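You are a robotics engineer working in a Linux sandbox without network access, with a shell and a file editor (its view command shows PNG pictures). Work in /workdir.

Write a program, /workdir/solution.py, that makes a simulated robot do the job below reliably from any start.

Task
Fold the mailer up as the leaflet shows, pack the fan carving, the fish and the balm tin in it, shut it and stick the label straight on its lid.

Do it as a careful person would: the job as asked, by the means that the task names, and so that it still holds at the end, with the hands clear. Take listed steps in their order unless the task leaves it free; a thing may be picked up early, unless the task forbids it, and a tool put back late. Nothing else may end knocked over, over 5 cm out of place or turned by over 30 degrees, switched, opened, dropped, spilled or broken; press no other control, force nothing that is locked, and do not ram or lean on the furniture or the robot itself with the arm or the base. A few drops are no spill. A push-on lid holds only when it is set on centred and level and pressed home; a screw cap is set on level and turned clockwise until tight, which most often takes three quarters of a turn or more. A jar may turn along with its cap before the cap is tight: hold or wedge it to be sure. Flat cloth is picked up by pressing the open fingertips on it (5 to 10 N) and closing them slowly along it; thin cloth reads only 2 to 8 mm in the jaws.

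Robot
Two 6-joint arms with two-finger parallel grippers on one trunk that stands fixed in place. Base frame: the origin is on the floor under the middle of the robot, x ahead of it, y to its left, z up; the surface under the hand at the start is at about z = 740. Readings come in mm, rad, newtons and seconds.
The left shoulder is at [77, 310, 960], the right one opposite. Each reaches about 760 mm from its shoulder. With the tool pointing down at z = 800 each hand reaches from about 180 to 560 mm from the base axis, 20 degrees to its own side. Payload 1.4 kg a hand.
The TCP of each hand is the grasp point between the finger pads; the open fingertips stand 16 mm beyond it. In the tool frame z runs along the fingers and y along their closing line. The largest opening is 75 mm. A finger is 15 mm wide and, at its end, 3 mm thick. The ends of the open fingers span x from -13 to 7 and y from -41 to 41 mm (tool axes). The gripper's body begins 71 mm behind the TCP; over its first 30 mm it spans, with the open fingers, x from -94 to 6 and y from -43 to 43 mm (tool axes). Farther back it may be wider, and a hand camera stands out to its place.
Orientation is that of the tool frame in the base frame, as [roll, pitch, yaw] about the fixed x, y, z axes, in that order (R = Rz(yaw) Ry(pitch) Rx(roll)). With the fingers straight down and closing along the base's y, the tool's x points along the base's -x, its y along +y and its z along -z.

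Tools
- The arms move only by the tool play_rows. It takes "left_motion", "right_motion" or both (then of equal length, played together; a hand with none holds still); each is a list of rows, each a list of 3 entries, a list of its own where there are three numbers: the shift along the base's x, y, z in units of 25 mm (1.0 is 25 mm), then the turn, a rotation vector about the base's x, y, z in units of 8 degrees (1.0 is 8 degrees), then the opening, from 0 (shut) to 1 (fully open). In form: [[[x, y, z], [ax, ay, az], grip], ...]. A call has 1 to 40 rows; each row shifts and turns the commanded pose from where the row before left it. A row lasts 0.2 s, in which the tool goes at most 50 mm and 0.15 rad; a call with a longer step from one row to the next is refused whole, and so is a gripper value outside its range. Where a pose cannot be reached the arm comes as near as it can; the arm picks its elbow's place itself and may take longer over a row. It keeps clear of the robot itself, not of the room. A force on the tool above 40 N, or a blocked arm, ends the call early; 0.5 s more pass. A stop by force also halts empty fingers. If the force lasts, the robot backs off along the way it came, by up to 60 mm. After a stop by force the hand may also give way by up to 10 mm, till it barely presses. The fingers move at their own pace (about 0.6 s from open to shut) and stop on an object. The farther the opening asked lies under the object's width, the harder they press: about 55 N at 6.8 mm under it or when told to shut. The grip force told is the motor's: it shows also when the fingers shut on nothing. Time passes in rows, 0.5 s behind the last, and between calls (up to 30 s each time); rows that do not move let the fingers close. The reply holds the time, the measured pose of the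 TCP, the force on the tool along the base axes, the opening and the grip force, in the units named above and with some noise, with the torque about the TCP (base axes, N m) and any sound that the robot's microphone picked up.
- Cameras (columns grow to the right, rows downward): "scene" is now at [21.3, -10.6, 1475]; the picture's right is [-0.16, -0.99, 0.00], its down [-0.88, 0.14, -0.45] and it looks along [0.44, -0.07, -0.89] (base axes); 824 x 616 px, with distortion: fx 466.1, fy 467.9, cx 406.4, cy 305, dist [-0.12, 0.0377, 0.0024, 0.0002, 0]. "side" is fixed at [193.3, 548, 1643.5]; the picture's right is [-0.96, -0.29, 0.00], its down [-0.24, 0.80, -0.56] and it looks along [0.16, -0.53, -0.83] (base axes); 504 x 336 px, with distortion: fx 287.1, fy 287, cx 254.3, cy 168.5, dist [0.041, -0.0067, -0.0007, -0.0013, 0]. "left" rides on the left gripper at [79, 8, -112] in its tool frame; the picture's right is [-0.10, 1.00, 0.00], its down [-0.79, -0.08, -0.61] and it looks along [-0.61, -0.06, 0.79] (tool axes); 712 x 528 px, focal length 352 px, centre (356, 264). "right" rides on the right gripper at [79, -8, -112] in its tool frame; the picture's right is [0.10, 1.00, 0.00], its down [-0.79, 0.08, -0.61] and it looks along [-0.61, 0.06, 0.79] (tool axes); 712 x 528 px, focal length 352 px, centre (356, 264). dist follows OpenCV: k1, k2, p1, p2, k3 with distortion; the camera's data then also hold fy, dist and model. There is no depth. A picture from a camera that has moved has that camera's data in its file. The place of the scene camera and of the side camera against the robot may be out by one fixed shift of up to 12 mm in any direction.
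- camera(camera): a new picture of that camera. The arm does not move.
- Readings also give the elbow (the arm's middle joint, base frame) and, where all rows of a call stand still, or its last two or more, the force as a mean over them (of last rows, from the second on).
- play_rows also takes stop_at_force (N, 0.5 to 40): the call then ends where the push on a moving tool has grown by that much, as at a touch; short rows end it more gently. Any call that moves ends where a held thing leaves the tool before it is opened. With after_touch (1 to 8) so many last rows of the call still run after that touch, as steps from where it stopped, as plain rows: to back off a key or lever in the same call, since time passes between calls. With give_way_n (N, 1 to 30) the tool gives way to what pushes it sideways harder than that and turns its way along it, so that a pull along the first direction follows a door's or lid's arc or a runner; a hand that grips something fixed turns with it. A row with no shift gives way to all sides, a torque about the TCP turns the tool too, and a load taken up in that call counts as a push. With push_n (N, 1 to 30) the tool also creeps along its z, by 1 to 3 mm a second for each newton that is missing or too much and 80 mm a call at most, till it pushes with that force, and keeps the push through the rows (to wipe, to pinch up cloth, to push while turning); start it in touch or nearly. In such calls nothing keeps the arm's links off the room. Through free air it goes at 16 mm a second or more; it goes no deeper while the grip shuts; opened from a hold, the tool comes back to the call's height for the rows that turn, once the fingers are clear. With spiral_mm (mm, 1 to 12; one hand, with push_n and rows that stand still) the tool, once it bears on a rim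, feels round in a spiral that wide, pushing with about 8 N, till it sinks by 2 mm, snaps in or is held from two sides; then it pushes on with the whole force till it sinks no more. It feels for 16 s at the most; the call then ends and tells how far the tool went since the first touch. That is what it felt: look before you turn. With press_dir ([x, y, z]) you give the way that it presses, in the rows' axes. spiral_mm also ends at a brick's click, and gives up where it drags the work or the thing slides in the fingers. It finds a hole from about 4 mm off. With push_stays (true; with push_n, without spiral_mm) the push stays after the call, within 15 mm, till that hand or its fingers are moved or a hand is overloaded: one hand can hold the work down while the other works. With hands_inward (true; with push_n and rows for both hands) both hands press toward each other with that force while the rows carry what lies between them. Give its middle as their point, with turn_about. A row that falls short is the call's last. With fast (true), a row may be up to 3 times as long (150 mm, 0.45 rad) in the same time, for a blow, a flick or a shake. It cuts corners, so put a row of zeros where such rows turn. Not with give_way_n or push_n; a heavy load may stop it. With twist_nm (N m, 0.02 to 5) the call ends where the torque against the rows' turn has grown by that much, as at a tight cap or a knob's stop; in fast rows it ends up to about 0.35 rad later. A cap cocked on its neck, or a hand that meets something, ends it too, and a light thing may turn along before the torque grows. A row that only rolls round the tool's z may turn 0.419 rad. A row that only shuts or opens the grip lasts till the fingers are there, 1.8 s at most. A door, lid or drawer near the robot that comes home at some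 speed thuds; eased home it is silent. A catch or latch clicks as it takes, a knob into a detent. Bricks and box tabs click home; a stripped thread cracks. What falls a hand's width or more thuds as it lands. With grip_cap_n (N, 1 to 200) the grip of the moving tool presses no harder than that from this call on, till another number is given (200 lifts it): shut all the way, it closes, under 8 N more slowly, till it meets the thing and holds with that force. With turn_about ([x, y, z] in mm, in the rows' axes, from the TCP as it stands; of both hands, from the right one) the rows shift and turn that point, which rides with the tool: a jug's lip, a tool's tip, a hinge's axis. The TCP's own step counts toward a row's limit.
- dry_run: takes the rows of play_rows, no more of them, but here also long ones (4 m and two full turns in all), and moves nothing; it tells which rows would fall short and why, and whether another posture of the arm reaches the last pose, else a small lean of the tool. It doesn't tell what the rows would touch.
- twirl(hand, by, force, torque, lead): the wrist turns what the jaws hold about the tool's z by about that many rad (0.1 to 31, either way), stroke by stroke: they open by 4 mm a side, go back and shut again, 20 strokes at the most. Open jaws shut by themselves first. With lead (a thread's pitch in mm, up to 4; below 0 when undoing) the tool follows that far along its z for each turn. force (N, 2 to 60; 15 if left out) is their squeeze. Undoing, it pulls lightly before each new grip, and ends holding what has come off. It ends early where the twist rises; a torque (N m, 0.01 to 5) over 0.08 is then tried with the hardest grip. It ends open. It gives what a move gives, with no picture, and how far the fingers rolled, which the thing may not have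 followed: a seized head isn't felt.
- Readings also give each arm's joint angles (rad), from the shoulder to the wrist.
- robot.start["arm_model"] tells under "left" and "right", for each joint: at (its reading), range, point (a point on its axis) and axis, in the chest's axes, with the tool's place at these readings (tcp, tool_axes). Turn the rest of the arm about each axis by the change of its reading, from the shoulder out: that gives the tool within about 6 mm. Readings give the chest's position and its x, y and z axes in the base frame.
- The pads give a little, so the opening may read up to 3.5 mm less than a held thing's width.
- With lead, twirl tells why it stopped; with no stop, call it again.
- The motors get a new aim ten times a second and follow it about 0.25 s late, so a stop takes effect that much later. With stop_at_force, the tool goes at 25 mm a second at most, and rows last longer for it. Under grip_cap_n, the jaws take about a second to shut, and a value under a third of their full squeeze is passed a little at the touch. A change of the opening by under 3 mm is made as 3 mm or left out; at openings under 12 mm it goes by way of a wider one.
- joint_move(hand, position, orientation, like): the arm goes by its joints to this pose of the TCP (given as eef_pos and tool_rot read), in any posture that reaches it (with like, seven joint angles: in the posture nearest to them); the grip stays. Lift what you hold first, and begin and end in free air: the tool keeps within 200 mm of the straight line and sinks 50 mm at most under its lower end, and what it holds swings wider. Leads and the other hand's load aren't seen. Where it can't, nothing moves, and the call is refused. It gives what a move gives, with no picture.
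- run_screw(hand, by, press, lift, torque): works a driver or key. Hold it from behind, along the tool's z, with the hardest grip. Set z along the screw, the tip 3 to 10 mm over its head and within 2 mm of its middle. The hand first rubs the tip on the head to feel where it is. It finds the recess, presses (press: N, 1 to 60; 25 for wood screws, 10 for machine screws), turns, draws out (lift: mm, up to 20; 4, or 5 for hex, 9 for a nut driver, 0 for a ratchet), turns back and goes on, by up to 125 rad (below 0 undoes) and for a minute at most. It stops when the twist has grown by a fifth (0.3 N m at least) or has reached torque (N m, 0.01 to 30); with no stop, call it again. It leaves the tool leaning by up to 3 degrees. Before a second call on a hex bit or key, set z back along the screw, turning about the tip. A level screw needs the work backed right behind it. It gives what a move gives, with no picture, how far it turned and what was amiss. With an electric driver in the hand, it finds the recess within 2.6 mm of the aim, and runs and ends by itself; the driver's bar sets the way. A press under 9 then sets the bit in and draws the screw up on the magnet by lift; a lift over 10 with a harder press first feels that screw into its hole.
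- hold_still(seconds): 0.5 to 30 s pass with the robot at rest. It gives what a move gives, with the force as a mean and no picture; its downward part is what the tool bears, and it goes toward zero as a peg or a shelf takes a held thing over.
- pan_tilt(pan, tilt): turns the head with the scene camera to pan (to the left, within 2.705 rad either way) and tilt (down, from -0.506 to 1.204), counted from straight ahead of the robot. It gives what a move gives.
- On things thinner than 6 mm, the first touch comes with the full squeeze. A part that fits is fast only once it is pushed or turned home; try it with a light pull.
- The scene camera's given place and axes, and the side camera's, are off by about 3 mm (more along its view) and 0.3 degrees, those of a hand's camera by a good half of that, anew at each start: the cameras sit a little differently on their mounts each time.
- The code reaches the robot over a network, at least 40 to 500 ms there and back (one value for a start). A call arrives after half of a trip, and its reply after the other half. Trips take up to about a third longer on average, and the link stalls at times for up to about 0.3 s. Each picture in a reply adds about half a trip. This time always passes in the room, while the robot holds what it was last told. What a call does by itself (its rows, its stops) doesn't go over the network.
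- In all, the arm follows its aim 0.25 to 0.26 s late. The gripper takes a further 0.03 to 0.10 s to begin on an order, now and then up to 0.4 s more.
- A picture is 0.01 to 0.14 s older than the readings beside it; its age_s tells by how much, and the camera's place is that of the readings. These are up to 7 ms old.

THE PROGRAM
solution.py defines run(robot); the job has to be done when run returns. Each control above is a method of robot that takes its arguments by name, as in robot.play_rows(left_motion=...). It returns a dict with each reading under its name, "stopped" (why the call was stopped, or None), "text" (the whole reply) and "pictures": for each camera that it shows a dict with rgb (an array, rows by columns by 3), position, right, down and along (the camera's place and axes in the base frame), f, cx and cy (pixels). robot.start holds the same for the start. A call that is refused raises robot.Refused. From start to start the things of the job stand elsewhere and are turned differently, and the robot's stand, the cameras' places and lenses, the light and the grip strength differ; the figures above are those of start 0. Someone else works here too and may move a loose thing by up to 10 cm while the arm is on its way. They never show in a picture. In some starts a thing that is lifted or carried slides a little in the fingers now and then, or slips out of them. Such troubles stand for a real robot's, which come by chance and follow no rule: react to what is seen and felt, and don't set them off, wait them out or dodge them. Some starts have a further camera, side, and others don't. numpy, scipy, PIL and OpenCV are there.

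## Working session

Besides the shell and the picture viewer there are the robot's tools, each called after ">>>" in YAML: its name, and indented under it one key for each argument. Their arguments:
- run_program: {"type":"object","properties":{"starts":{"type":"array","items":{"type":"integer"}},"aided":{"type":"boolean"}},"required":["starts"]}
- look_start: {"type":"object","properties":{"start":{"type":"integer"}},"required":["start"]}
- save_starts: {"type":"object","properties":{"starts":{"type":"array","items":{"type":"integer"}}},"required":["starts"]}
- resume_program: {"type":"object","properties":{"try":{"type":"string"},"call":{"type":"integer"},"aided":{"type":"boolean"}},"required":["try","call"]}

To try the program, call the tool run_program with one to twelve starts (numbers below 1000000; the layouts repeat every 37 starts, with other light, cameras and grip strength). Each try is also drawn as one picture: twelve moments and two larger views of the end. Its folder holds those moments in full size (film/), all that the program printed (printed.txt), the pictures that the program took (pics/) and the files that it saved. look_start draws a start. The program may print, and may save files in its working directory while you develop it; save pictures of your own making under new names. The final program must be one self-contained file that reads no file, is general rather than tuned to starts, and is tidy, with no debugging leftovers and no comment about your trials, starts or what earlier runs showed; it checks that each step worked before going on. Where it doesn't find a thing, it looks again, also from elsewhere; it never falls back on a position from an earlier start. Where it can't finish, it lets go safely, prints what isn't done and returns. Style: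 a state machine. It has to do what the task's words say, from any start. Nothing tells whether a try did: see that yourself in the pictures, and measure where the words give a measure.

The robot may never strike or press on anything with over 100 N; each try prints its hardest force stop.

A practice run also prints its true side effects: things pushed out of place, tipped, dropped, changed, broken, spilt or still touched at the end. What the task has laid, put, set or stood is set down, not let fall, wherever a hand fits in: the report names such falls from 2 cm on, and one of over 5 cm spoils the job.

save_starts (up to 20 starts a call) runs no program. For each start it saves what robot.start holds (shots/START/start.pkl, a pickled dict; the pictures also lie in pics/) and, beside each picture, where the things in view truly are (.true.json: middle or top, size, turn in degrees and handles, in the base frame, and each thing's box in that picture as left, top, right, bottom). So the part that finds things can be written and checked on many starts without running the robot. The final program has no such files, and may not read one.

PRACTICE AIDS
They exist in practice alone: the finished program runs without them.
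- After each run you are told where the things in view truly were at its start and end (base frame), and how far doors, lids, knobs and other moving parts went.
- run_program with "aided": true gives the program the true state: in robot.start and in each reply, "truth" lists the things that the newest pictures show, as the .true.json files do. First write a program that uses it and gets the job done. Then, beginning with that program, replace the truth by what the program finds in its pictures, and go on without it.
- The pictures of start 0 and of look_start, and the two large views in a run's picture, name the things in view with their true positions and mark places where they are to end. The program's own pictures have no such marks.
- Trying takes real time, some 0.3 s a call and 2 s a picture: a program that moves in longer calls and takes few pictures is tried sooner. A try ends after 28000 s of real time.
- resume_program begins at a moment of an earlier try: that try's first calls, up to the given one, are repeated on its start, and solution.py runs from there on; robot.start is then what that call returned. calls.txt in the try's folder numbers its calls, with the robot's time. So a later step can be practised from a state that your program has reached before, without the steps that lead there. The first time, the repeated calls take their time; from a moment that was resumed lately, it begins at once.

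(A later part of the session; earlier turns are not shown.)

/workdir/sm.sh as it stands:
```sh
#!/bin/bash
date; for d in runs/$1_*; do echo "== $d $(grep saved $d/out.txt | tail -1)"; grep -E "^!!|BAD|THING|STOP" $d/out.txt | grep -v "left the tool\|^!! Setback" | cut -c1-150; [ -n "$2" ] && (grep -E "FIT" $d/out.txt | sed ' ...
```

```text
truly, parts that move: mailer front wall turns from 90 (shut) to 0 (open) degrees: 0 at the start, 0 to 90.9 on the way, 89.4 at the end; mailer right front ear turns from 90 (shut) to 0 (open) degrees: -0 at the start, -0 to 172 on the way, 89.6 at the end; mailer right outer wall turns from 90 (shut) to 0 (open) degrees: 0 at the start, 0 to 90.4 on the way, 89.7 at the end; mailer back wall turns from 90 (shut) to 0 (open) degrees: -0 at the start, -0 to 92.2 on the way, 90.7 at the end; mailer right wall top turns from 90 (shut) to 0 (open) degrees: 0 at the start, 0 to 80.7 on the way, 79.9 at the end; mailer left front ear turns from 90 (shut) to 0 (open) degrees: -0 at the start, -0 to 172 on the way, 89.6 at the end; mailer right back ear turns from 90 (shut) to 0 (open) degrees: 0 at the start, 0 to 172 on the way, 89.6 at the end; mailer left outer wall turns from 90 (shut) to 0 (open) degrees: 0 at the start, 0 to 90.4 on the way, 89.8 at the end
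The mailer is packed, shut and labelled.

start 32: the program ran to its end; ended at 1097 s after 959 calls; force stops 0; side effects: none; picture: runs/087_start32/film.png
truly, at the start (base frame, mm): mailer middle [345.0, -69.0, 741.0], turned -76.0 degrees; fan carving middle [537.0, 268.0, 757.0], turned -89.0 degrees; mailer inside top [349.0, -68.0, 743.0], turned -76.0 degrees; fish middle [457.0, 268.0, 757.0], turned -89.0 degrees; balm tin middle [377.0, 267.0, 757.0], turned -89.0 degrees; label middle [463.0, -379.0, 815.0], turned -90.0 degrees; mailer front wall middle [251.0, -94.0, 741.0], turned to 0.0 degrees (shut 90.0, open 0.0); mailer right outer wall middle [379.0, -200.0, 741.0], turned to 0.0 degrees (shut 90.0, open 0.0); mailer right front ear middle [282.0, -212.0, 741.0], turned to -0.0 degrees (shut 90.0, open 0.0); mailer back wall middle [440.0, -45.0, 741.0], turned to -0.0 degrees (shut 90.0, open 0.0); mailer left outer wall middle [312.0, 61.0, 741.0], turned to 0.0 degrees (shut 90.0, open 0.0); yellow duster middle [308.0, 416.0, 758.0], its own corners [[218.0, 454.0, 741.0], [199.0, 409.0, 741.0], [398.0, 415.0, 741.0], [348.0, 485.0, 743.0]], 31% lying open; mailer left front ear middle [221.0, 25.0, 741.0], turned to -0.0 degrees (shut 90.0, open 0.0); mailer right wall top middle [389.0, -239.0, 741.0], turned to 0.0 degrees (shut 90.0, open 0.0); mailer right back ear middle [469.0, -164.0, 741.0], turned to 0.0 degrees (shut 90.0, open 0.0); mailer left back ear middle [408.0, 73.0, 741.0], turned to 0.0 degrees (shut 90.0, open 0.0)
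truly, at the end (base frame, mm): mailer middle [381.0, -6.0, 741.0], turned -85.0 degrees; fan carving middle [393.0, -40.0, 751.0], turned -12.0 degrees; mailer inside top [385.0, -6.0, 743.0], turned -85.0 degrees; fish middle [385.0, 7.0, 751.0], turned 8.0 degrees; balm tin middle [371.0, 47.0, 751.0], turned -85.0 degrees; label middle [381.0, -28.0, 814.0], turned -85.0 degrees; yellow duster middle [308.0, 416.0, 758.0], its own corners [[218.0, 454.0, 741.0], [199.0, 409.0, 741.0], [398.0, 415.0, 741.0], [348.0, 485.0, 743.0]], 31% lying open; label feeder middle [501.0, -379.0, 777.0], turned -90.0 degrees; blue duster middle [533.0, 424.0, 755.0], its own corners [[510.0, 417.0, 746.0], [465.0, 392.0, 741.0], [644.0, 396.0, 741.0], [640.0, 520.0, 741.0]], 35% lying open; order board middle [457.0, 267.0, 744.0], turned -89.0 degrees; mailer right wall top middle [389.0, -101.0, 815.0], turned to 89.0 degrees (shut 90.0, open 0.0); mailer right front ear middle [355.0, -103.0, 777.0], turned to 89.6 degrees (shut 90.0, open 0.0); mailer right outer wall middle [389.0, -104.0, 778.0], turned to 89.6 degrees (shut 90.0, open 0.0); mailer left wall top middle [373.0, 89.0, 815.0], turned to 75.6 degrees (shut 90.0, open 0.0); mailer right inner wall middle [388.0, -97.0, 779.0], turned to 90.5 degrees (shut 90.0, open 0.0); mailer right lid wing middle [389.0, -86.0, 786.0], turned to 103.1 degrees (shut 90.0, open 0.0)
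truly, parts that move: mailer front wall turns from 90 (shut) to 0 (open) degrees: 0 at the start, 0 to 90.1 on the way, 89.4 at the end; mailer right outer wall turns from 90 (shut) to 0 (open) degrees: 0 at the start, 0 to 90.4 on the way, 89.6 at the end; mailer right front ear turns from 90 (shut) to 0 (open) degrees: -0 at the start, -0 to 172 on the way, 89.6 at the end; mailer back wall turns from 90 (shut) to 0 (open) degrees: -0 at the start, -0 to 92.2 on the way, 90.7 at the end; mailer left outer wall turns from 90 (shut) to 0 (open) degrees: 0 at the start, 0 to 90.5 on the way, 89.8 at the end; mailer left front ear turns from 90 (shut) to 0 (open) degrees: -0 at the start, -0 to 172 on the way, 89.6 at the end; mailer right wall top turns from 90 (shut) to 0 (open) degrees: 0 at the start, -1.7 to 90.8 on the way, 89 at the end; mailer right back ear turns from 90 (shut) to 0 (open) degrees: 0 at the start, 0 to 172 on the way, 89.6 at the end
Setback in crease_tuck: the tuck flap does not fold
The mailer is packed, shut and labelled.

start 34: the program ran to its end; ended at 1107 s after 969 calls; force stops 0; side effects: none; picture: runs/087_start34/film.png
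truly, at the start (base frame, mm): mailer middle [360.0, -72.0, 741.0], turned -72.0 degrees; fan carving middle [588.0, 267.0, 757.0], turned -89.0 degrees; mailer inside top [364.0, -71.0, 743.0], turned -72.0 degrees; fish middle [508.0, 266.0, 757.0], turned -89.0 degrees; balm tin middle [428.0, 264.0, 757.0], turned -89.0 degrees; label middle [508.0, -385.0, 815.0], turned -92.0 degrees; mailer front wall middle [267.0, -102.0, 741.0], turned to 0.0 degrees (shut 90.0, open 0.0); mailer right front ear middle [305.0, -218.0, 741.0], turned to -0.0 degrees (shut 90.0, open 0.0); mailer right outer wall middle [401.0, -200.0, 741.0], turned to 0.0 degrees (shut 90.0, open 0.0); mailer back wall middle [453.0, -42.0, 741.0], turned to -0.0 degrees (shut 90.0, open 0.0); mailer left front ear middle [231.0, 16.0, 741.0], turned to -0.0 degrees (shut 90.0, open 0.0); mailer left outer wall middle [319.0, 57.0, 741.0], turned to 0.0 degrees (shut 90.0, open 0.0); yellow duster middle [358.0, 416.0, 758.0], its own corners [[268.0, 454.0, 741.0], [249.0, 409.0, 741.0], [448.0, 415.0, 741.0], [398.0, 485.0, 743.0]], 31% lying open; mailer right wall top middle [413.0, -238.0, 741.0], turned to 0.0 degrees (shut 90.0, open 0.0); mailer right back ear middle [489.0, -159.0, 741.0], turned to 0.0 degrees (shut 90.0, open 0.0); mailer left wall top middle [307.0, 95.0, 741.0], turned to 0.0 degrees (shut 90.0, open 0.0)
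truly, at the end (base frame, mm): mailer middle [368.0, 20.0, 741.0], turned -91.0 degrees; fan carving middle [372.0, -12.0, 751.0], turned -18.0 degrees; mailer inside top [372.0, 20.0, 743.0], turned -91.0 degrees; fish middle [371.0, 40.0, 751.0], turned -3.0 degrees; balm tin middle [372.0, 79.0, 751.0], turned -100.0 degrees; label middle [364.0, 2.0, 814.0], turned -91.0 degrees; yellow duster middle [358.0, 416.0, 758.0], its own corners [[268.0, 454.0, 741.0], [249.0, 409.0, 741.0], [448.0, 415.0, 741.0], [398.0, 485.0, 743.0]], 31% lying open; label feeder middle [546.0, -386.0, 777.0], turned -92.0 degrees; order board middle [508.0, 265.0, 744.0], turned -89.0 degrees; blue duster middle [584.0, 424.0, 755.0], its own corners [[560.0, 417.0, 746.0], [515.0, 392.0, 741.0], [694.0, 395.0, 741.0], [690.0, 520.0, 741.0]], 35% lying open; mailer left wall top middle [369.0, 116.0, 815.0], turned to 78.3 degrees (shut 90.0, open 0.0); mailer left front ear middle [335.0, 116.0, 777.0], turned to 89.6 degrees (shut 90.0, open 0.0); mailer left outer wall middle [369.0, 119.0, 778.0], turned to 89.7 degrees (shut 90.0, open 0.0); mailer left inner wall middle [369.0, 112.0, 780.0], turned to 101.0 degrees (shut 90.0, open 0.0); mailer left back ear middle [402.0, 115.0, 776.0], turned to 89.6 degrees (shut 90.0, open 0.0); mailer left lid wing middle [370.0, 91.0, 790.0], turned to 126.2 degrees (shut 90.0, open 0.0)
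truly, parts that move: mailer front wall turns from 90 (shut) to 0 (open) degrees: 0 at the start, 0 to 91.1 on the way, 89.5 at the end; mailer right front ear turns from 90 (shut) to 0 (open) degrees: -0 at the start, -0 to 171.6 on the way, 89.6 at the end; mailer right outer wall turns from 90 (shut) to 0 (open) degrees: 0 at the start, -0.1 to 90.4 on the way, 89.6 at the end; mailer back wall turns from 90 (shut) to 0 (open) degrees: -0 at the start, -0 to 92.2 on the way, 90.7 at the end; mailer left front ear turns from 90 (shut) to 0 (open) degrees: -0 at the start, -0 to 172 on the way, 89.6 at the end; mailer left outer wall turns from 90 (shut) to 0 (open) degrees: 0 at the start, 0 to 90.4 on the way, 89.7 at the end; mailer right wall top turns from 90 (shut) to 0 (open) degrees: 0 at the start, -0.4 to 88.9 on the way, 86.6 at the end; mailer right back ear turns from 90 (shut) to 0 (open) degrees: 0 at the start, 0 to 171.2 on the way, 89.6 at the end
The mailer is packed, shut and labelled.

start 35: the program ran to its end; ended at 1268 s after 885 calls; force stops 0; side effects: none; picture: runs/087_start35/film.png
truly, at the start (base frame, mm): mailer middle [357.0, -70.0, 741.0], turned -85.0 degrees; fan carving middle [550.0, 265.0, 757.0], turned -90.0 degrees; mailer inside top [361.0, -69.0, 743.0], turned -85.0 degrees; fish middle [470.0, 266.0, 757.0], turned -90.0 degrees; balm tin middle [390.0, 265.0, 757.0], turned -90.0 degrees; label middle [462.0, -391.0, 815.0], turned -88.0 degrees; mailer left inner wall middle [339.0, 144.0, 741.0], turned to 0.0 degrees (shut 90.0, open 0.0); mailer left wall top middle [343.0, 105.0, 741.0], turned to 0.0 degrees (shut 90.0, open 0.0); mailer left outer wall middle [346.0, 65.0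, 741.0], turned to 0.0 degrees (shut 90.0, open 0.0); mailer front wall middle [260.0, -78.0, 741.0], turned to 0.0 degrees (shut 90.0, open 0.0); order board middle [470.0, 265.0, 744.0], turned -90.0 degrees; mailer right front ear middle [271.0, -200.0, 741.0], turned to -0.0 degrees (shut 90.0, open 0.0); mailer right outer wall middle [368.0, -204.0, 741.0], turned to 0.0 degrees (shut 90.0, open 0.0); mailer left back ear middle [443.0, 61.0, 741.0], turned to 0.0 degrees (shut 90.0, open 0.0); mailer right wall top middle [372.0, -244.0, 741.0], turned to 0.0 degrees (shut 90.0, open 0.0); mailer left front ear middle [251.0, 45.0, 741.0], turned to -0.0 degrees (shut 90.0, open 0.0)
truly, at the end (base frame, mm): mailer middle [349.0, 10.0, 741.0], turned -95.0 degrees; fan carving middle [355.0, -26.0, 751.0], turned -21.0 degrees; mailer inside top [353.0, 10.0, 743.0], turned -95.0 degrees; fish middle [354.0, 29.0, 751.0], turned -10.0 degrees; balm tin middle [360.0, 68.0, 751.0], turned -104.0 degrees; label middle [345.0, -9.0, 814.0], turned -95.0 degrees; yellow duster middle [308.0, 416.0, 758.0], its own corners [[218.0, 454.0, 741.0], [199.0, 409.0, 741.0], [398.0, 415.0, 741.0], [348.0, 485.0, 743.0]], 31% lying open; label feeder middle [499.0, -389.0, 777.0], turned -88.0 degrees; blue duster middle [533.0, 424.0, 755.0], its own corners [[510.0, 417.0, 746.0], [465.0, 392.0, 741.0], [644.0, 396.0, 741.0], [640.0, 520.0, 741.0]], 35% lying open; order board middle [470.0, 265.0, 744.0], turned -90.0 degrees; mailer left wall top middle [358.0, 105.0, 815.0], turned to 84.1 degrees (shut 90.0, open 0.0); mailer left front ear middle [324.0, 108.0, 777.0], turned to 89.6 degrees (shut 90.0, open 0.0); mailer left outer wall middle [358.0, 108.0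, 778.0], turned to 89.7 degrees (shut 90.0, open 0.0); mailer right wall top middle [341.0, -85.0, 815.0], turned to 82.0 degrees (shut 90.0, open 0.0); mailer left inner wall middle [357.0, 101.0, 779.0], turned to 95.3 degrees (shut 90.0, open 0.0); mailer right outer wall middle [340.0, -88.0, 778.0], turned to 89.7 degrees (shut 90.0, open 0.0)
truly, parts that move: mailer left inner wall turns from 90 (shut) to 0 (open) degrees: 0 at the start, 0 to 137.7 on the way, 95.3 at the end; mailer left wall top turns from 90 (shut) to 0 (open) degrees: 0 at the start, 0 to 89.8 on the way, 84.1 at the end; mailer left outer wall turns from 90 (shut) to 0 (open) degrees: 0 at the start, -0.1 to 90.4 on the way, 89.7 at the end; mailer front wall turns from 90 (shut) to 0 (open) degrees: 0 at the start, 0 to 91.1 on the way, 89.5 at the end; mailer right front ear turns from 90 (shut) to 0 (open) degrees: -0 at the start, -0 to 170.5 on the way, 89.6 at the end; mailer right outer wall turns from 90 (shut) to 0 (open) degrees: 0 at the start, 0 to 90.4 on the way, 89.7 at the end; mailer left back ear turns from 90 (shut) to 0 (open) degrees: 0 at the start, 0 to 172 on the way, 89.6 at the end; mailer right wall top turns from 90 (shut) to 0 (open) degrees: 0 at the start, 0 to 84.1 on the way, 82 at the end
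The mailer is packed, shut and labelled.

start 11: the program ran to its end; ended at 1065 s after 895 calls; force stops 0; side effects: none; picture: runs/087_start11/film.png
truly, at the start (base frame, mm): mailer middle [323.0, -17.0, 741.0], turned -86.0 degrees; fan carving middle [498.0, 306.0, 757.0], turned -95.0 degrees; mailer inside top [327.0, -17.0, 743.0], turned -86.0 degrees; fish middle [419.0, 314.0, 757.0], turned -95.0 degrees; balm tin middle [339.0, 320.0, 757.0], turned -95.0 degrees; label middle [414.0, -325.0, 815.0], turned -92.0 degrees; mailer front wall middle [225.0, -24.0, 741.0], turned to 0.0 degrees (shut 90.0, open 0.0); mailer right front ear middle [235.0, -146.0, 741.0], turned to -0.0 degrees (shut 90.0, open 0.0); mailer right outer wall middle [332.0, -152.0, 741.0], turned to 0.0 degrees (shut 90.0, open 0.0); yellow duster middle [258.0, 466.0, 758.0], its own corners [[168.0, 504.0, 741.0], [149.0, 459.0, 741.0], [348.0, 465.0, 741.0], [298.0, 535.0, 743.0]], 31% lying open; mailer right wall top middle [335.0, -192.0, 741.0], turned to 0.0 degrees (shut 90.0, open 0.0); mailer back wall middle [421.0, -11.0, 741.0], turned to -0.0 degrees (shut 90.0, open 0.0); mailer left front ear middle [218.0, 98.0, 741.0], turned to -0.0 degrees (shut 90.0, open 0.0); mailer right back ear middle [428.0, -133.0, 741.0], turned to 0.0 degrees (shut 90.0, open 0.0); mailer left outer wall middle [314.0, 117.0, 741.0], turned to 0.0 degrees (shut 90.0, open 0.0); mailer right inner wall middle [338.0, -231.0, 741.0], turned to 0.0 degrees (shut 90.0, open 0.0)
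truly, at the end (base frame, mm): mailer middle [351.0, 13.0, 741.0], turned -91.0 degrees; fan carving middle [354.0, -27.0, 751.0], turned -18.0 degrees; mailer inside top [355.0, 13.0, 743.0], turned -91.0 degrees; fish middle [355.0, 24.0, 751.0], turned -2.0 degrees; balm tin middle [353.0, 65.0, 751.0], turned -96.0 degrees; label middle [344.0, -7.0, 814.0], turned -89.0 degrees; yellow duster middle [258.0, 466.0, 758.0], its own corners [[168.0, 504.0, 741.0], [149.0, 459.0, 741.0], [348.0, 465.0, 741.0], [298.0, 535.0, 743.0]], 31% lying open; label feeder middle [452.0, -326.0, 777.0], turned -92.0 degrees; blue duster middle [483.0, 474.0, 755.0], its own corners [[460.0, 467.0, 746.0], [415.0, 442.0, 741.0], [594.0, 446.0, 741.0], [590.0, 570.0, 741.0]], 35% lying open; order board middle [419.0, 313.0, 744.0], turned -95.0 degrees; green t-shirt middle [608.0, -509.0, 784.0], its own corners (two of the hem, then the upper outer ends) [[600.0, -416.0, 743.0], [627.0, -520.0, 742.0], [479.0, -429.0, 752.0], [667.0, -441.0, 741.0]], the middle of its top edge [576.0, -620.0, 744.0], 12% lying open; mailer left wall top middle [352.0, 108.0, 815.0], turned to 86.0 degrees (shut 90.0, open 0.0); mailer left front ear middle [318.0, 109.0, 777.0], turned to 89.6 degrees (shut 90.0, open 0.0); mailer left outer wall middle [352.0, 112.0, 778.0], turned to 89.6 degrees (shut 90.0, open 0.0); mailer left inner wall middle [352.0, 105.0, 779.0], turned to 93.4 degrees (shut 90.0, open 0.0); mailer left back ear middle [386.0, 108.0, 776.0], turned to 89.6 degrees (shut 90.0, open 0.0)
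truly, parts that move: mailer front wall turns from 90 (shut) to 0 (open) degrees: 0 at the start, 0 to 91.1 on the way, 89.4 at the end; mailer right front ear turns from 90 (shut) to 0 (open) degrees: -0 at the start, -0 to 172 on the way, 89.6 at the end; mailer right outer wall turns from 90 (shut) to 0 (open) degrees: 0 at the start, 0 to 90.4 on the way, 89.6 at the end; mailer right wall top turns from 90 (shut) to 0 (open) degrees: 0 at the start, -1.4 to 90.6 on the way, 88.6 at the end; mailer back wall turns from 90 (shut) to 0 (open) degrees: -0 at the start, -0 to 91.1 on the way, 90.7 at the end; mailer left front ear turns from 90 (shut) to 0 (open) degrees: -0 at the start, -0 to 172 on the way, 89.6 at the end; mailer right back ear turns from 90 (shut) to 0 (open) degrees: 0 at the start, 0 to 172 on the way, 89.6 at the end; mailer left outer wall turns from 90 (shut) to 0 (open) degrees: 0 at the start, 0 to 90.4 on the way, 89.6 at the end
The mailer is packed, shut and labelled.

start 14: the program ran to its end; ended at 1326 s after 930 calls; force stops 0; side effects: none; picture: runs/087_start14/film.png
truly, at the start (base frame, mm): mailer middle [281.0, -20.0, 741.0], turned -86.0 degrees; fan carving middle [524.0, 304.0, 757.0], turned -94.0 degrees; mailer inside top [285.0, -19.0, 743.0], turned -86.0 degrees; fish middle [445.0, 310.0, 757.0], turned -94.0 degrees; balm tin middle [365.0, 315.0, 757.0], turned -94.0 degrees; label middle [411.0, -349.0, 815.0], turned -86.0 degrees; mailer left inner wall middle [264.0, 194.0, 741.0], turned to 0.0 degrees (shut 90.0, open 0.0); mailer left back ear middle [368.0, 110.0, 741.0], turned to 0.0 degrees (shut 90.0, open 0.0); mailer left wall top middle [267.0, 155.0, 741.0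], turned to 0.0 degrees (shut 90.0, open 0.0); order board middle [445.0, 310.0, 744.0], turned -94.0 degrees; mailer left outer wall middle [270.0, 115.0, 741.0], turned to 0.0 degrees (shut 90.0, open 0.0); mailer right outer wall middle [292.0, -154.0, 741.0], turned to 0.0 degrees (shut 90.0, open 0.0); mailer left lid wing middle [466.0, 109.0, 741.0], turned to 0.0 degrees (shut 90.0, open 0.0); mailer right front ear middle [194.0, -150.0, 741.0], turned to -0.0 degrees (shut 90.0, open 0.0); mailer front wall middle [184.0, -27.0, 741.0], turned to 0.0 degrees (shut 90.0, open 0.0); mailer right wall top middle [295.0, -194.0, 741.0], turned to 0.0 degrees (shut 90.0, open 0.0)
truly, at the end (base frame, mm): mailer middle [339.0, 26.0, 741.0], turned -92.0 degrees; fan carving middle [346.0, -15.0, 751.0], turned -21.0 degrees; mailer inside top [343.0, 26.0, 743.0], turned -92.0 degrees; fish middle [344.0, 38.0, 751.0], turned -3.0 degrees; balm tin middle [341.0, 78.0, 751.0], turned -94.0 degrees; label middle [336.0, 3.0, 814.0], turned -91.0 degrees; yellow duster middle [258.0, 466.0, 758.0], its own corners [[168.0, 504.0, 741.0], [149.0, 459.0, 741.0], [348.0, 465.0, 741.0], [298.0, 535.0, 743.0]], 31% lying open; label feeder middle [449.0, -347.0, 777.0], turned -86.0 degrees; blue duster middle [483.0, 474.0, 755.0], its own corners [[460.0, 467.0, 746.0], [415.0, 442.0, 741.0], [594.0, 446.0, 741.0], [590.0, 570.0, 741.0]], 35% lying open; order board middle [445.0, 309.0, 744.0], turned -94.0 degrees; mailer left wall top middle [342.0, 121.0, 815.0], turned to 85.1 degrees (shut 90.0, open 0.0); green t-shirt middle [608.0, -509.0, 784.0], its own corners (two of the hem, then the upper outer ends) [[600.0, -416.0, 743.0], [627.0, -520.0, 742.0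], [479.0, -429.0, 752.0], [667.0, -441.0, 741.0]], the middle of its top edge [576.0, -620.0, 744.0], 12% lying open; mailer left front ear middle [308.0, 123.0, 777.0], turned to 89.6 degrees (shut 90.0, open 0.0); mailer left outer wall middle [342.0, 125.0, 778.0], turned to 89.6 degrees (shut 90.0, open 0.0); mailer left inner wall middle [342.0, 118.0, 779.0], turned to 94.3 degrees (shut 90.0, open 0.0); mailer left back ear middle [376.0, 120.0, 776.0], turned to 89.6 degrees (shut 90.0, open 0.0)
truly, parts that move: mailer left inner wall turns from 90 (shut) to 0 (open) degrees: 0 at the start, 0 to 138.6 on the way, 94.3 at the end; mailer left back ear turns from 90 (shut) to 0 (open) degrees: 0 at the start, 0 to 172 on the way, 89.6 at the end; mailer left wall top turns from 90 (shut) to 0 (open) degrees: 0 at the start, 0 to 90.3 on the way, 85.1 at the end; mailer left outer wall turns from 90 (shut) to 0 (open) degrees: 0 at the start, 0 to 90.4 on the way, 89.6 at the end; mailer right outer wall turns from 90 (shut) to 0 (open) degrees: 0 at the start, 0 to 90.3 on the way, 89.6 at the end; mailer left lid wing turns from 90 (shut) to 0 (open) degrees: 0 at the start, -0.9 to 172 on the way, 98.3 at the end; mailer right front ear turns from 90 (shut) to 0 (open) degrees: -0 at the start, -0 to 172 on the way, 89.6 at the end; mailer front wall turns from 90 (shut) to 0 (open) degrees: 0 at the start, 0 to 90 on the way, 89.4 at the end
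The mailer is packed, shut and labelled.

start 53: the program ran to its end; ended at 1520 s after 1159 calls; force stops 0; side effects: none; picture: runs/087_start53/film.png
truly, at the start (base frame, mm): mailer middle [290.0, -20.0, 741.0], turned -90.0 degrees; fan carving middle [500.0, 315.0, 757.0], turned -90.0 degrees; mailer inside top [294.0, -20.0, 743.0], turned -90.0 degrees; fish middle [420.0, 316.0, 757.0], turned -90.0 degrees; balm tin middle [340.0, 315.0, 757.0], turned -90.0 degrees; label middle [414.0, -314.0, 815.0], turned -84.0 degrees; mailer left inner wall middle [290.0, 194.0, 741.0], turned to 0.0 degrees (shut 90.0, open 0.0); mailer front wall middle [192.0, -20.0, 741.0], turned to 0.0 degrees (shut 90.0, open 0.0); mailer left wall top middle [290.0, 155.0, 741.0], turned to 0.0 degrees (shut 90.0, open 0.0); mailer left outer wall middle [290.0, 115.0, 741.0], turned to 0.0 degrees (shut 90.0, open 0.0); mailer back wall middle [388.0, -20.0, 741.0], turned to -0.0 degrees (shut 90.0, open 0.0); order board middle [420.0, 315.0, 744.0], turned -90.0 degrees; mailer right outer wall middle [290.0, -155.0, 741.0], turned to 0.0 degrees (shut 90.0, open 0.0); mailer right front ear middle [193.0, -143.0, 741.0], turned to -0.0 degrees (shut 90.0, open 0.0); mailer left front ear middle [193.0, 103.0, 741.0], turned to -0.0 degrees (shut 90.0, open 0.0); mailer left back ear middle [387.0, 103.0, 741.0], turned to 0.0 degrees (shut 90.0, open 0.0)
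truly, at the end (base frame, mm): mailer middle [342.0, 29.0, 741.0], turned -90.0 degrees; fan carving middle [358.0, -7.0, 751.0], turned -18.0 degrees; mailer inside top [346.0, 29.0, 743.0], turned -90.0 degrees; fish middle [354.0, 42.0, 751.0], turned 2.0 degrees; balm tin middle [343.0, 81.0, 751.0], turned -91.0 degrees; label middle [337.0, 14.0, 814.0], turned -87.0 degrees; yellow duster middle [258.0, 466.0, 758.0], its own corners [[168.0, 504.0, 741.0], [149.0, 459.0, 741.0], [348.0, 465.0, 741.0], [298.0, 535.0, 743.0]], 31% lying open; blue duster middle [483.0, 474.0, 755.0], its own corners [[460.0, 467.0, 746.0], [415.0, 442.0, 741.0], [594.0, 446.0, 741.0], [590.0, 570.0, 741.0]], 35% lying open; label feeder middle [452.0, -310.0, 777.0], turned -84.0 degrees; order board middle [420.0, 315.0, 744.0], turned -90.0 degrees; mailer left wall top middle [343.0, 124.0, 815.0], turned to 84.0 degrees (shut 90.0, open 0.0); green t-shirt middle [608.0, -509.0, 784.0], its own corners (two of the hem, then the upper outer ends) [[600.0, -416.0, 743.0], [627.0, -520.0, 742.0], [479.0, -429.0, 752.0], [667.0, -441.0, 741.0]], the middle of its top edge [576.0, -620.0, 744.0], 12% lying open; mailer left front ear middle [309.0, 125.0, 777.0], turned to 89.6 degrees (shut 90.0, open 0.0); mailer left outer wall middle [343.0, 128.0, 778.0], turned to 89.7 degrees (shut 90.0, open 0.0); mailer left inner wall middle [343.0, 121.0, 779.0], turned to 95.4 degrees (shut 90.0, open 0.0); mailer left back ear middle [376.0, 124.0, 776.0], turned to 89.6 degrees (shut 90.0, open 0.0)
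truly, parts that move: mailer left inner wall turns from 90 (shut) to 0 (open) degrees: 0 at the start, -0.1 to 139.7 on the way, 95.4 at the end; mailer front wall turns from 90 (shut) to 0 (open) degrees: 0 at the start, 0 to 91.1 on the way, 89.4 at the end; mailer left wall top turns from 90 (shut) to 0 (open) degrees: 0 at the start, -1.7 to 90 on the way, 84 at the end; mailer left outer wall turns from 90 (shut) to 0 (open) degrees: 0 at the start, 0 to 90.4 on the way, 89.7 at the end; mailer back wall turns from 90 (shut) to 0 (open) degrees: -0 at the start, -0 to 92.2 on the way, 90.7 at the end; mailer right outer wall turns from 90 (shut) to 0 (open) degrees: 0 at the start, 0 to 90.4 on the way, 89.6 at the end; mailer right front ear turns from 90 (shut) to 0 (open) degrees: -0 at the start, -0.2 to 171.2 on the way, 89.6 at the end; mailer left front ear turns from 90 (shut) to 0 (open) degrees: -0 at the start, -0 to 172 on the way, 89.6 at the end
Setback in crease_flaps: the right front ear hinge does not stay folded
Setback in crease_flaps: the right front ear hinge does not stay folded
The mailer is packed, shut and labelled.

start 67: the program ran to its end; ended at 932 s after 867 calls; force stops 0; side effects: none; picture: runs/087_start67/film.png
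truly, at the start (base frame, mm): mailer middle [265.0, -17.0, 741.0], turned -92.0 degrees; fan carving middle [500.0, 315.0, 757.0], turned -90.0 degrees; mailer inside top [269.0, -17.0, 743.0], turned -92.0 degrees; fish middle [420.0, 316.0, 757.0], turned -90.0 degrees; balm tin middle [340.0, 315.0, 757.0], turned -90.0 degrees; label middle [412.0, -335.0, 815.0], turned -90.0 degrees; mailer back wall middle [363.0, -19.0, 741.0], turned to -0.0 degrees (shut 90.0, open 0.0); mailer right outer wall middle [261.0, -152.0, 741.0], turned to 0.0 degrees (shut 90.0, open 0.0); mailer front wall middle [167.0, -14.0, 741.0], turned to 0.0 degrees (shut 90.0, open 0.0); mailer right back ear middle [358.0, -142.0, 741.0], turned to 0.0 degrees (shut 90.0, open 0.0); mailer right front ear middle [165.0, -137.0, 741.0], turned to -0.0 degrees (shut 90.0, open 0.0); mailer right wall top middle [260.0, -192.0, 741.0], turned to 0.0 degrees (shut 90.0, open 0.0); mailer left inner wall middle [271.0, 197.0, 741.0], turned to 0.0 degrees (shut 90.0, open 0.0); mailer left outer wall middle [268.0, 118.0, 741.0], turned to 0.0 degrees (shut 90.0, open 0.0); mailer left wall top middle [269.0, 158.0, 741.0], turned to 0.0 degrees (shut 90.0, open 0.0); mailer left back ear middle [365.0, 103.0, 741.0], turned to 0.0 degrees (shut 90.0, open 0.0)
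truly, at the end (base frame, mm): mailer middle [336.0, 21.0, 741.0], turned -98.0 degrees; fan carving middle [334.0, -21.0, 751.0], turned -27.0 degrees; mailer inside top [340.0, 20.0, 743.0], turned -98.0 degrees; fish middle [340.0, 29.0, 751.0], turned -9.0 degrees; balm tin middle [345.0, 70.0, 751.0], turned -97.0 degrees; label middle [330.0, 0.0, 814.0], turned -97.0 degrees; yellow duster middle [258.0, 466.0, 758.0], its own corners [[168.0, 504.0, 741.0], [149.0, 459.0, 741.0], [348.0, 465.0, 741.0], [298.0, 535.0, 743.0]], 31% lying open; label feeder middle [450.0, -335.0, 777.0], turned -90.0 degrees; blue duster middle [484.0, 474.0, 755.0], its own corners [[460.0, 467.0, 746.0], [415.0, 442.0, 741.0], [594.0, 445.0, 741.0], [590.0, 570.0, 741.0]], 35% lying open; order board middle [420.0, 315.0, 744.0], turned -90.0 degrees; green t-shirt middle [608.0, -510.0, 784.0], its own corners (two of the hem, then the upper outer ends) [[600.0, -416.0, 743.0], [627.0, -520.0, 742.0], [479.0, -429.0, 752.0], [667.0, -441.0, 741.0]], the middle of its top edge [576.0, -620.0, 744.0], 12% lying open; mailer left wall top middle [349.0, 115.0, 815.0], turned to 85.0 degrees (shut 90.0, open 0.0); mailer left front ear middle [315.0, 120.0, 777.0], turned to 89.6 degrees (shut 90.0, open 0.0); mailer left outer wall middle [350.0, 118.0, 778.0], turned to 89.6 degrees (shut 90.0, open 0.0); mailer left inner wall middle [349.0, 111.0, 779.0], turned to 94.4 degrees (shut 90.0, open 0.0); mailer left lid wing middle [349.0, 103.0, 785.0], turned to 97.0 degrees (shut 90.0, open 0.0)
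truly, parts that move: mailer back wall turns from 90 (shut) to 0 (open) degrees: -0 at the start, -0 to 92.2 on the way, 90.7 at the end; mailer right outer wall turns from 90 (shut) to 0 (open) degrees: 0 at the start, 0 to 90.4 on the way, 89.6 at the end; mailer front wall turns from 90 (shut) to 0 (open) degrees: 0 at the start, 0 to 91.1 on the way, 89.4 at the end; mailer right back ear turns from 90 (shut) to 0 (open) degrees: 0 at the start, 0 to 172 on the way, 89.6 at the end; mailer right front ear turns from 90 (shut) to 0 (open) degrees: -0 at the start, -0 to 170.4 on the way, 89.5 at the end; mailer right wall top turns from 90 (shut) to 0 (open) degrees: 0 at the start, 0 to 90.8 on the way, 89.5 at the end; mailer left inner wall turns from 90 (shut) to 0 (open) degrees: 0 at the start, 0 to 139.4 on the way, 94.4 at the end; mailer left outer wall turns from 90 (shut) to 0 (open) degrees: 0 at the start, 0 to 90.4 on the way, 89.6 at the end
The mailer is packed, shut and labelled.

start 39: the program ran to its end; ended at 970 s after 907 calls; force stops 0; side effects: none; picture: runs/087_start39/film.png
truly, at the start (base frame, mm): mailer middle [390.0, -20.0, 741.0], turned -90.0 degrees; fan carving middle [597.0, 307.0, 757.0], turned -94.0 degrees; mailer inside top [394.0, -20.0, 743.0], turned -90.0 degrees; fish middle [517.0, 313.0, 757.0], turned -94.0 degrees; balm tin middle [437.0, 318.0, 757.0], turned -94.0 degrees; label middle [508.0, -334.0, 815.0], turned -96.0 degrees; mailer right front ear middle [293.0, -143.0, 741.0], turned to -0.0 degrees (shut 90.0, open 0.0); mailer right outer wall middle [390.0, -155.0, 741.0], turned to 0.0 degrees (shut 90.0, open 0.0); mailer front wall middle [292.0, -20.0, 741.0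], turned to 0.0 degrees (shut 90.0, open 0.0); mailer right wall top middle [390.0, -195.0, 741.0], turned to 0.0 degrees (shut 90.0, open 0.0); yellow duster middle [358.0, 466.0, 758.0], its own corners [[268.0, 504.0, 741.0], [249.0, 459.0, 741.0], [448.0, 465.0, 741.0], [398.0, 535.0, 743.0]], 31% lying open; mailer right inner wall middle [390.0, -234.0, 741.0], turned to 0.0 degrees (shut 90.0, open 0.0); mailer right back ear middle [487.0, -142.0, 741.0], turned to 0.0 degrees (shut 90.0, open 0.0); mailer back wall middle [488.0, -20.0, 741.0], turned to -0.0 degrees (shut 90.0, open 0.0); mailer left front ear middle [293.0, 103.0, 741.0], turned to -0.0 degrees (shut 90.0, open 0.0); mailer left outer wall middle [390.0, 115.0, 741.0], turned to 0.0 degrees (shut 90.0, open 0.0)
truly, at the end (base frame, mm): mailer middle [358.0, 28.0, 741.0], turned -92.0 degrees; fan carving middle [358.0, -13.0, 751.0], turned -23.0 degrees; mailer inside top [362.0, 28.0, 743.0], turned -92.0 degrees; fish middle [361.0, 40.0, 751.0], turned -4.0 degrees; balm tin middle [363.0, 82.0, 751.0], turned -96.0 degrees; label middle [356.0, 7.0, 814.0], turned -89.0 degrees; yellow duster middle [358.0, 466.0, 758.0], its own corners [[268.0, 504.0, 741.0], [249.0, 459.0, 741.0], [448.0, 465.0, 741.0], [398.0, 535.0, 743.0]], 31% lying open; label feeder middle [546.0, -338.0, 777.0], turned -96.0 degrees; order board middle [517.0, 312.0, 744.0], turned -94.0 degrees; blue duster middle [583.0, 474.0, 755.0], its own corners [[560.0, 467.0, 746.0], [515.0, 442.0, 741.0], [694.0, 446.0, 741.0], [690.0, 570.0, 741.0]], 35% lying open; mailer left wall top middle [361.0, 123.0, 815.0], turned to 78.1 degrees (shut 90.0, open 0.0); mailer left front ear middle [327.0, 124.0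, 777.0], turned to 89.6 degrees (shut 90.0, open 0.0); mailer left outer wall middle [361.0, 126.0, 778.0], turned to 89.7 degrees (shut 90.0, open 0.0); mailer left inner wall middle [361.0, 119.0, 780.0], turned to 101.2 degrees (shut 90.0, open 0.0); mailer left lid wing middle [362.0, 112.0, 785.0], turned to 96.6 degrees (shut 90.0, open 0.0); mailer left back ear middle [394.0, 122.0, 776.0], turned to 89.6 degrees (shut 90.0, open 0.0)
truly, parts that move: mailer right front ear turns from 90 (shut) to 0 (open) degrees: -0 at the start, -0 to 172 on the way, 89.6 at the end; mailer right outer wall turns from 90 (shut) to 0 (open) degrees: 0 at the start, 0 to 90.4 on the way, 89.7 at the end; mailer front wall turns from 90 (shut) to 0 (open) degrees: 0 at the start, 0 to 89.9 on the way, 89.5 at the end; mailer right wall top turns from 90 (shut) to 0 (open) degrees: 0 at the start, -0.6 to 86.1 on the way, 84.2 at the end; mailer right inner wall turns from 90 (shut) to 0 (open) degrees: 0 at the start, 0 to 141.1 on the way, 95.2 at the end; mailer right back ear turns from 90 (shut) to 0 (open) degrees: 0 at the start, 0 to 172 on the way, 89.6 at the end; mailer back wall turns from 90 (shut) to 0 (open) degrees: -0 at the start, -0 to 92.2 on the way, 90.7 at the end; mailer left front ear turns from 90 (shut) to 0 (open) degrees: -0 at the start, -0 to 172 on the way, 89.6 at the end
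The mailer is packed, shut and labelled.

start 47: the program ran to its end; ended at 958 s after 950 calls; force stops 0; side effects: none; picture: runs/087_start47/film.png
truly, at the start (base frame, mm): mailer middle [351.0, -17.0, 741.0], turned -112.0 degrees; fan carving middle [574.0, 320.0, 757.0], turned -90.0 degrees; mailer inside top [355.0, -18.0, 743.0], turned -112.0 degrees; fish middle [494.0, 320.0, 757.0], turned -90.0 degrees; balm tin middle [414.0, 319.0, 757.0], turned -90.0 degrees; label middle [460.0, -306.0, 815.0], turned -95.0 degrees; mailer front wall middle [261.0, 20.0, 741.0], turned to 0.0 degrees (shut 90.0, open 0.0); mailer right front ear middle [216.0, -94.0, 741.0], turned to -0.0 degrees (shut 90.0, open 0.0); mailer right outer wall middle [301.0, -142.0, 741.0], turned to 0.0 degrees (shut 90.0, open 0.0); mailer left inner wall middle [432.0, 182.0, 741.0], turned to 0.0 degrees (shut 90.0, open 0.0); mailer right wall top middle [286.0, -179.0, 741.0], turned to 0.0 degrees (shut 90.0, open 0.0); order board middle [494.0, 319.0, 744.0], turned -90.0 degrees; mailer left front ear middle [308.0, 133.0, 741.0], turned to -0.0 degrees (shut 90.0, open 0.0); mailer left wall top middle [417.0, 145.0, 741.0], turned to 0.0 degrees (shut 90.0, open 0.0); yellow duster middle [308.0, 466.0, 758.0], its own corners [[218.0, 504.0, 741.0], [199.0, 459.0, 741.0], [398.0, 465.0, 741.0], [348.0, 535.0, 743.0]], 31% lying open; mailer back wall middle [442.0, -54.0, 741.0], turned to -0.0 degrees (shut 90.0, open 0.0)
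truly, at the end (base frame, mm): mailer middle [352.0, 11.0, 741.0], turned -89.0 degrees; fan carving middle [367.0, -23.0, 751.0], turned -16.0 degrees; mailer inside top [356.0, 11.0, 743.0], turned -89.0 degrees; fish middle [363.0, 22.0, 751.0], turned 2.0 degrees; balm tin middle [355.0, 62.0, 751.0], turned -91.0 degrees; label middle [352.0, -7.0, 814.0], turned -89.0 degrees; yellow duster middle [308.0, 466.0, 758.0], its own corners [[218.0, 504.0, 741.0], [199.0, 459.0, 741.0], [398.0, 465.0, 741.0], [348.0, 535.0, 743.0]], 31% lying open; label feeder middle [498.0, -310.0, 777.0], turned -95.0 degrees; blue duster middle [533.0, 474.0, 755.0], its own corners [[510.0, 467.0, 746.0], [465.0, 442.0, 741.0], [644.0, 446.0, 741.0], [640.0, 570.0, 741.0]], 35% lying open; order board middle [494.0, 319.0, 744.0], turned -90.0 degrees; mailer left wall top middle [352.0, 106.0, 815.0], turned to 85.9 degrees (shut 90.0, open 0.0); mailer left front ear middle [317.0, 106.0, 777.0], turned to 89.6 degrees (shut 90.0, open 0.0); mailer left outer wall middle [352.0, 109.0, 778.0], turned to 89.6 degrees (shut 90.0, open 0.0); mailer left inner wall middle [352.0, 102.0, 779.0], turned to 93.5 degrees (shut 90.0, open 0.0); mailer left back ear middle [385.0, 106.0, 776.0], turned to 89.6 degrees (shut 90.0, open 0.0); mailer left lid wing middle [353.0, 94.0, 785.0], turned to 98.2 degrees (shut 90.0, open 0.0)
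truly, parts that move: mailer front wall turns from 90 (shut) to 0 (open) degrees: 0 at the start, 0 to 90.6 on the way, 89.5 at the end; mailer right front ear turns from 90 (shut) to 0 (open) degrees: -0 at the start, -0 to 172 on the way, 89.6 at the end; mailer right outer wall turns from 90 (shut) to 0 (open) degrees: 0 at the start, 0 to 90.4 on the way, 89.6 at the end; mailer left inner wall turns from 90 (shut) to 0 (open) degrees: 0 at the start, 0 to 138.2 on the way, 93.5 at the end; mailer right wall top turns from 90 (shut) to 0 (open) degrees: 0 at the start, -0.4 to 88.6 on the way, 87 at the end; mailer left front ear turns from 90 (shut) to 0 (open) degrees: -0 at the start, -0 to 172 on the way, 89.6 at the end; mailer left wall top turns from 90 (shut) to 0 (open) degrees: 0 at the start, 0 to 89.9 on the way, 85.9 at the end; mailer back wall turns from 90 (shut) to 0 (open) degrees: -0 at the start, -0 to 92.2 on the way, 90.7 at the end
The mailer is packed, shut and labelled.
```

```bash
cd /workdir; ls; wc -l src/*.py; ./sm.sh 087 | head -150
```

```text
an.py
dev
ed.py
eh.py
f.sh
l.sh
lab.py
lk.sh
lk2.py
m.py
mk.py
o.sh
old
pics
pin.py
ps.py
runs
shots
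sm.sh
solution.py
src
ss.py
st.py
start0
th.py
tool_sheet.py
  123 src/a_geom.py
  266 src/b_arm.py
  152 src/c_flat.py
   38 src/d_box.py
  207 src/e_sight.py
  302 src/f_moves.py
  105 src/g_lid.py
  100 src/g_pack.py
  549 src/h_job.py
 1842 total
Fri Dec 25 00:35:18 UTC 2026
== runs/087_start11 == saved 895 -> None t1064
536 LOC 384 74 -1 moved [5.8 0. ] err [5.  1.2 0.3] [36, 35] BADLOC
   THING fan carving [  0.9 -39.3] yaw 72.3 tilt 0 [743.0, 759.0] 
   THING fish [ 2.7 11.7] yaw 88.3 tilt 0 [743.0, 760.0] 
   THING balm tin [ 0.5 50.7] yaw -5.7 tilt 0 [743.0, 759.0] 
   THING label [ -6.7 -20.4] yaw 1.7 tilt 2 [812.0, 816.0] 
!! The mailer is packed, shut and labelled.
== runs/087_start14 == saved 930 -> None t1325
160 FIT right inner=30/15 BADFIT;
   THING fan carving [  8.1 -39.3] yaw 70.7 tilt 0 [743.0, 759.0] 
   THING fish [ 4.9 12.6] yaw 88.7 tilt 0 [743.0, 760.0] 
   THING balm tin [ 0.1 51.5] yaw -2.3 tilt 0 [743.0, 759.0] 
   THING label [ -2.  -23.5] yaw 0.4 tilt 2 [812.0, 816.0] 
!! The mailer is packed, shut and labelled.
== runs/087_start25 == saved 936 -> None t1085
!! forced heading -4.8
   THING fan carving [  1.3 -39.9] yaw 73.5 tilt 0 [743.0, 759.0] 
   THING fish [-0.7 11.1] yaw 83.5 tilt 0 [743.0, 760.0] 
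   THING balm tin [ 2.2 51.1] yaw -0.5 tilt 0 [743.0, 759.0] 
   THING label [ -0.3 -19.9] yaw 0.7 tilt 2 [813.0, 816.0] 
!! The mailer is packed, shut and labelled.
== runs/087_start28 == saved 947 -> None t991
   THING fan carving [ -0.  -38.4] yaw 72.5 tilt 0 [743.0, 759.0] 
   THING fish [ 0.6 10.6] yaw 88.5 tilt 0 [743.0, 760.0] 
   THING balm tin [-0.7 49.6] yaw -3.5 tilt 0 [743.0, 759.0] 
   THING label [ -1.1 -22.2] yaw 0.3 tilt 2 [813.0, 816.0] 
!! The mailer is packed, shut and labelled.
== runs/087_start31 == saved 982 -> None t1030
!! forced heading -3.3
   THING fan carving [  4.9 -40.9] yaw 68.7 tilt 0 [743.0, 759.0] 
   THING fish [ 2.2 11.1] yaw 89.7 tilt 0 [743.0, 760.0] 
   THING balm tin [-0.4 51.1] yaw -0.3 tilt 0 [743.0, 759.0] 
   THING label [ -7.2 -18.9] yaw -0.9 tilt 2 [812.0, 816.0] 
!! The mailer is packed, shut and labelled.
== runs/087_start32 == saved 959 -> None t1097
   THING fan carving [ 14.9 -35.5] yaw 73.6 tilt 0 [743.0, 759.0] 
   THING fish [11.  10.4] yaw 93.6 tilt 0 [743.0, 760.0] 
   THING balm tin [ 2.2 49.2] yaw 0.6 tilt 0 [743.0, 759.0] 
   THING label [ -1.8 -21.9] yaw -0.3 tilt 2 [812.0, 816.0] 
!! The mailer is packed, shut and labelled.
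== runs/087_start34 == saved 969 -> None t1107
!! forced heading -4.1
   THING fan carving [  4.2 -30.1] yaw 72.8 tilt 0 [743.0, 759.0] 
   THING fish [ 3.3 20.9] yaw 87.8 tilt 0 [743.0, 760.0] 
   THING balm tin [ 1.7 56.9] yaw -4.2 tilt 18 [741.0, 775.0] 
   THING label [ -3.7 -18.4] yaw -0.6 tilt 2 [813.0, 816.0] 
!! The mailer is packed, shut and labelled.
== runs/087_start35 == saved 885 -> None t1267
!! forced heading 5.1
   THING fan carving [  9.6 -32.2] yaw 73.4 tilt 0 [743.0, 759.0] 
   THING fish [ 3.  21.7] yaw 85.4 tilt 0 [743.0, 760.0] 
   THING balm tin [ 4.6 54.7] yaw -6.6 tilt 20 [741.0, 776.0] 
   THING label [ -2.3 -19.3] yaw -0.1 tilt 2 [813.0, 816.0] 
!! The mailer is packed, shut and labelled.
== runs/087_start39 == saved 907 -> None t970
!! forced heading 5.9
   THING fan carving [  0.1 -39.7] yaw 68.5 tilt 0 [743.0, 759.0] 
   THING fish [ 1.6 11.3] yaw 87.5 tilt 0 [743.0, 760.0] 
   THING balm tin [ 1.2 51.3] yaw -4.5 tilt 0 [743.0, 759.0] 
   THING label [ -1.3 -20.9] yaw 2.8 tilt 2 [812.0, 816.0] 
!! The mailer is packed, shut and labelled.
== runs/087_start47 == saved 950 -> None t958
!! forced heading -3.4
   THING fan carving [ 13.3 -33.1] yaw 75.0 tilt 0 [743.0, 759.0] 
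   THING fish [ 9.9 11. ] yaw 93.0 tilt 0 [743.0, 760.0] 
   THING balm tin [ 1.5 49.1] yaw 0.0 tilt 0 [743.0, 759.0] 
   THING label [ -0.5 -17.8] yaw 1.4 tilt 2 [813.0, 816.0] 
!! The mailer is packed, shut and labelled.
== runs/087_start53 == saved 1159 -> None t1519
   THING fan carving [ 14.1 -35.6] yaw 71.5 tilt 0 [743.0, 759.0] 
   THING fish [10.7 13.4] yaw 92.5 tilt 0 [743.0, 760.0] 
   THING balm tin [-0.7 51.3] yaw -0.5 tilt 0 [743.0, 759.0] 
   THING label [ -5.  -14.9] yaw 3.4 tilt 2 [813.0, 816.0] 
!! The mailer is packed, shut and labelled.
== runs/087_start67 == saved 867 -> None t932
   THING fan carving [  1.5 -40.8] yaw 69.3 tilt 0 [743.0, 759.0] 
   THING fish [2.6 9.2] yaw 88.3 tilt 0 [743.0, 760.0] 
   THING balm tin [ 0.8 50.2] yaw -0.7 tilt 0 [743.0, 759.0] 
   THING label [ -3.1 -21.5] yaw 0.3 tilt 2 [812.0, 816.0] 
!! The mailer is packed, shut and labelled.
```

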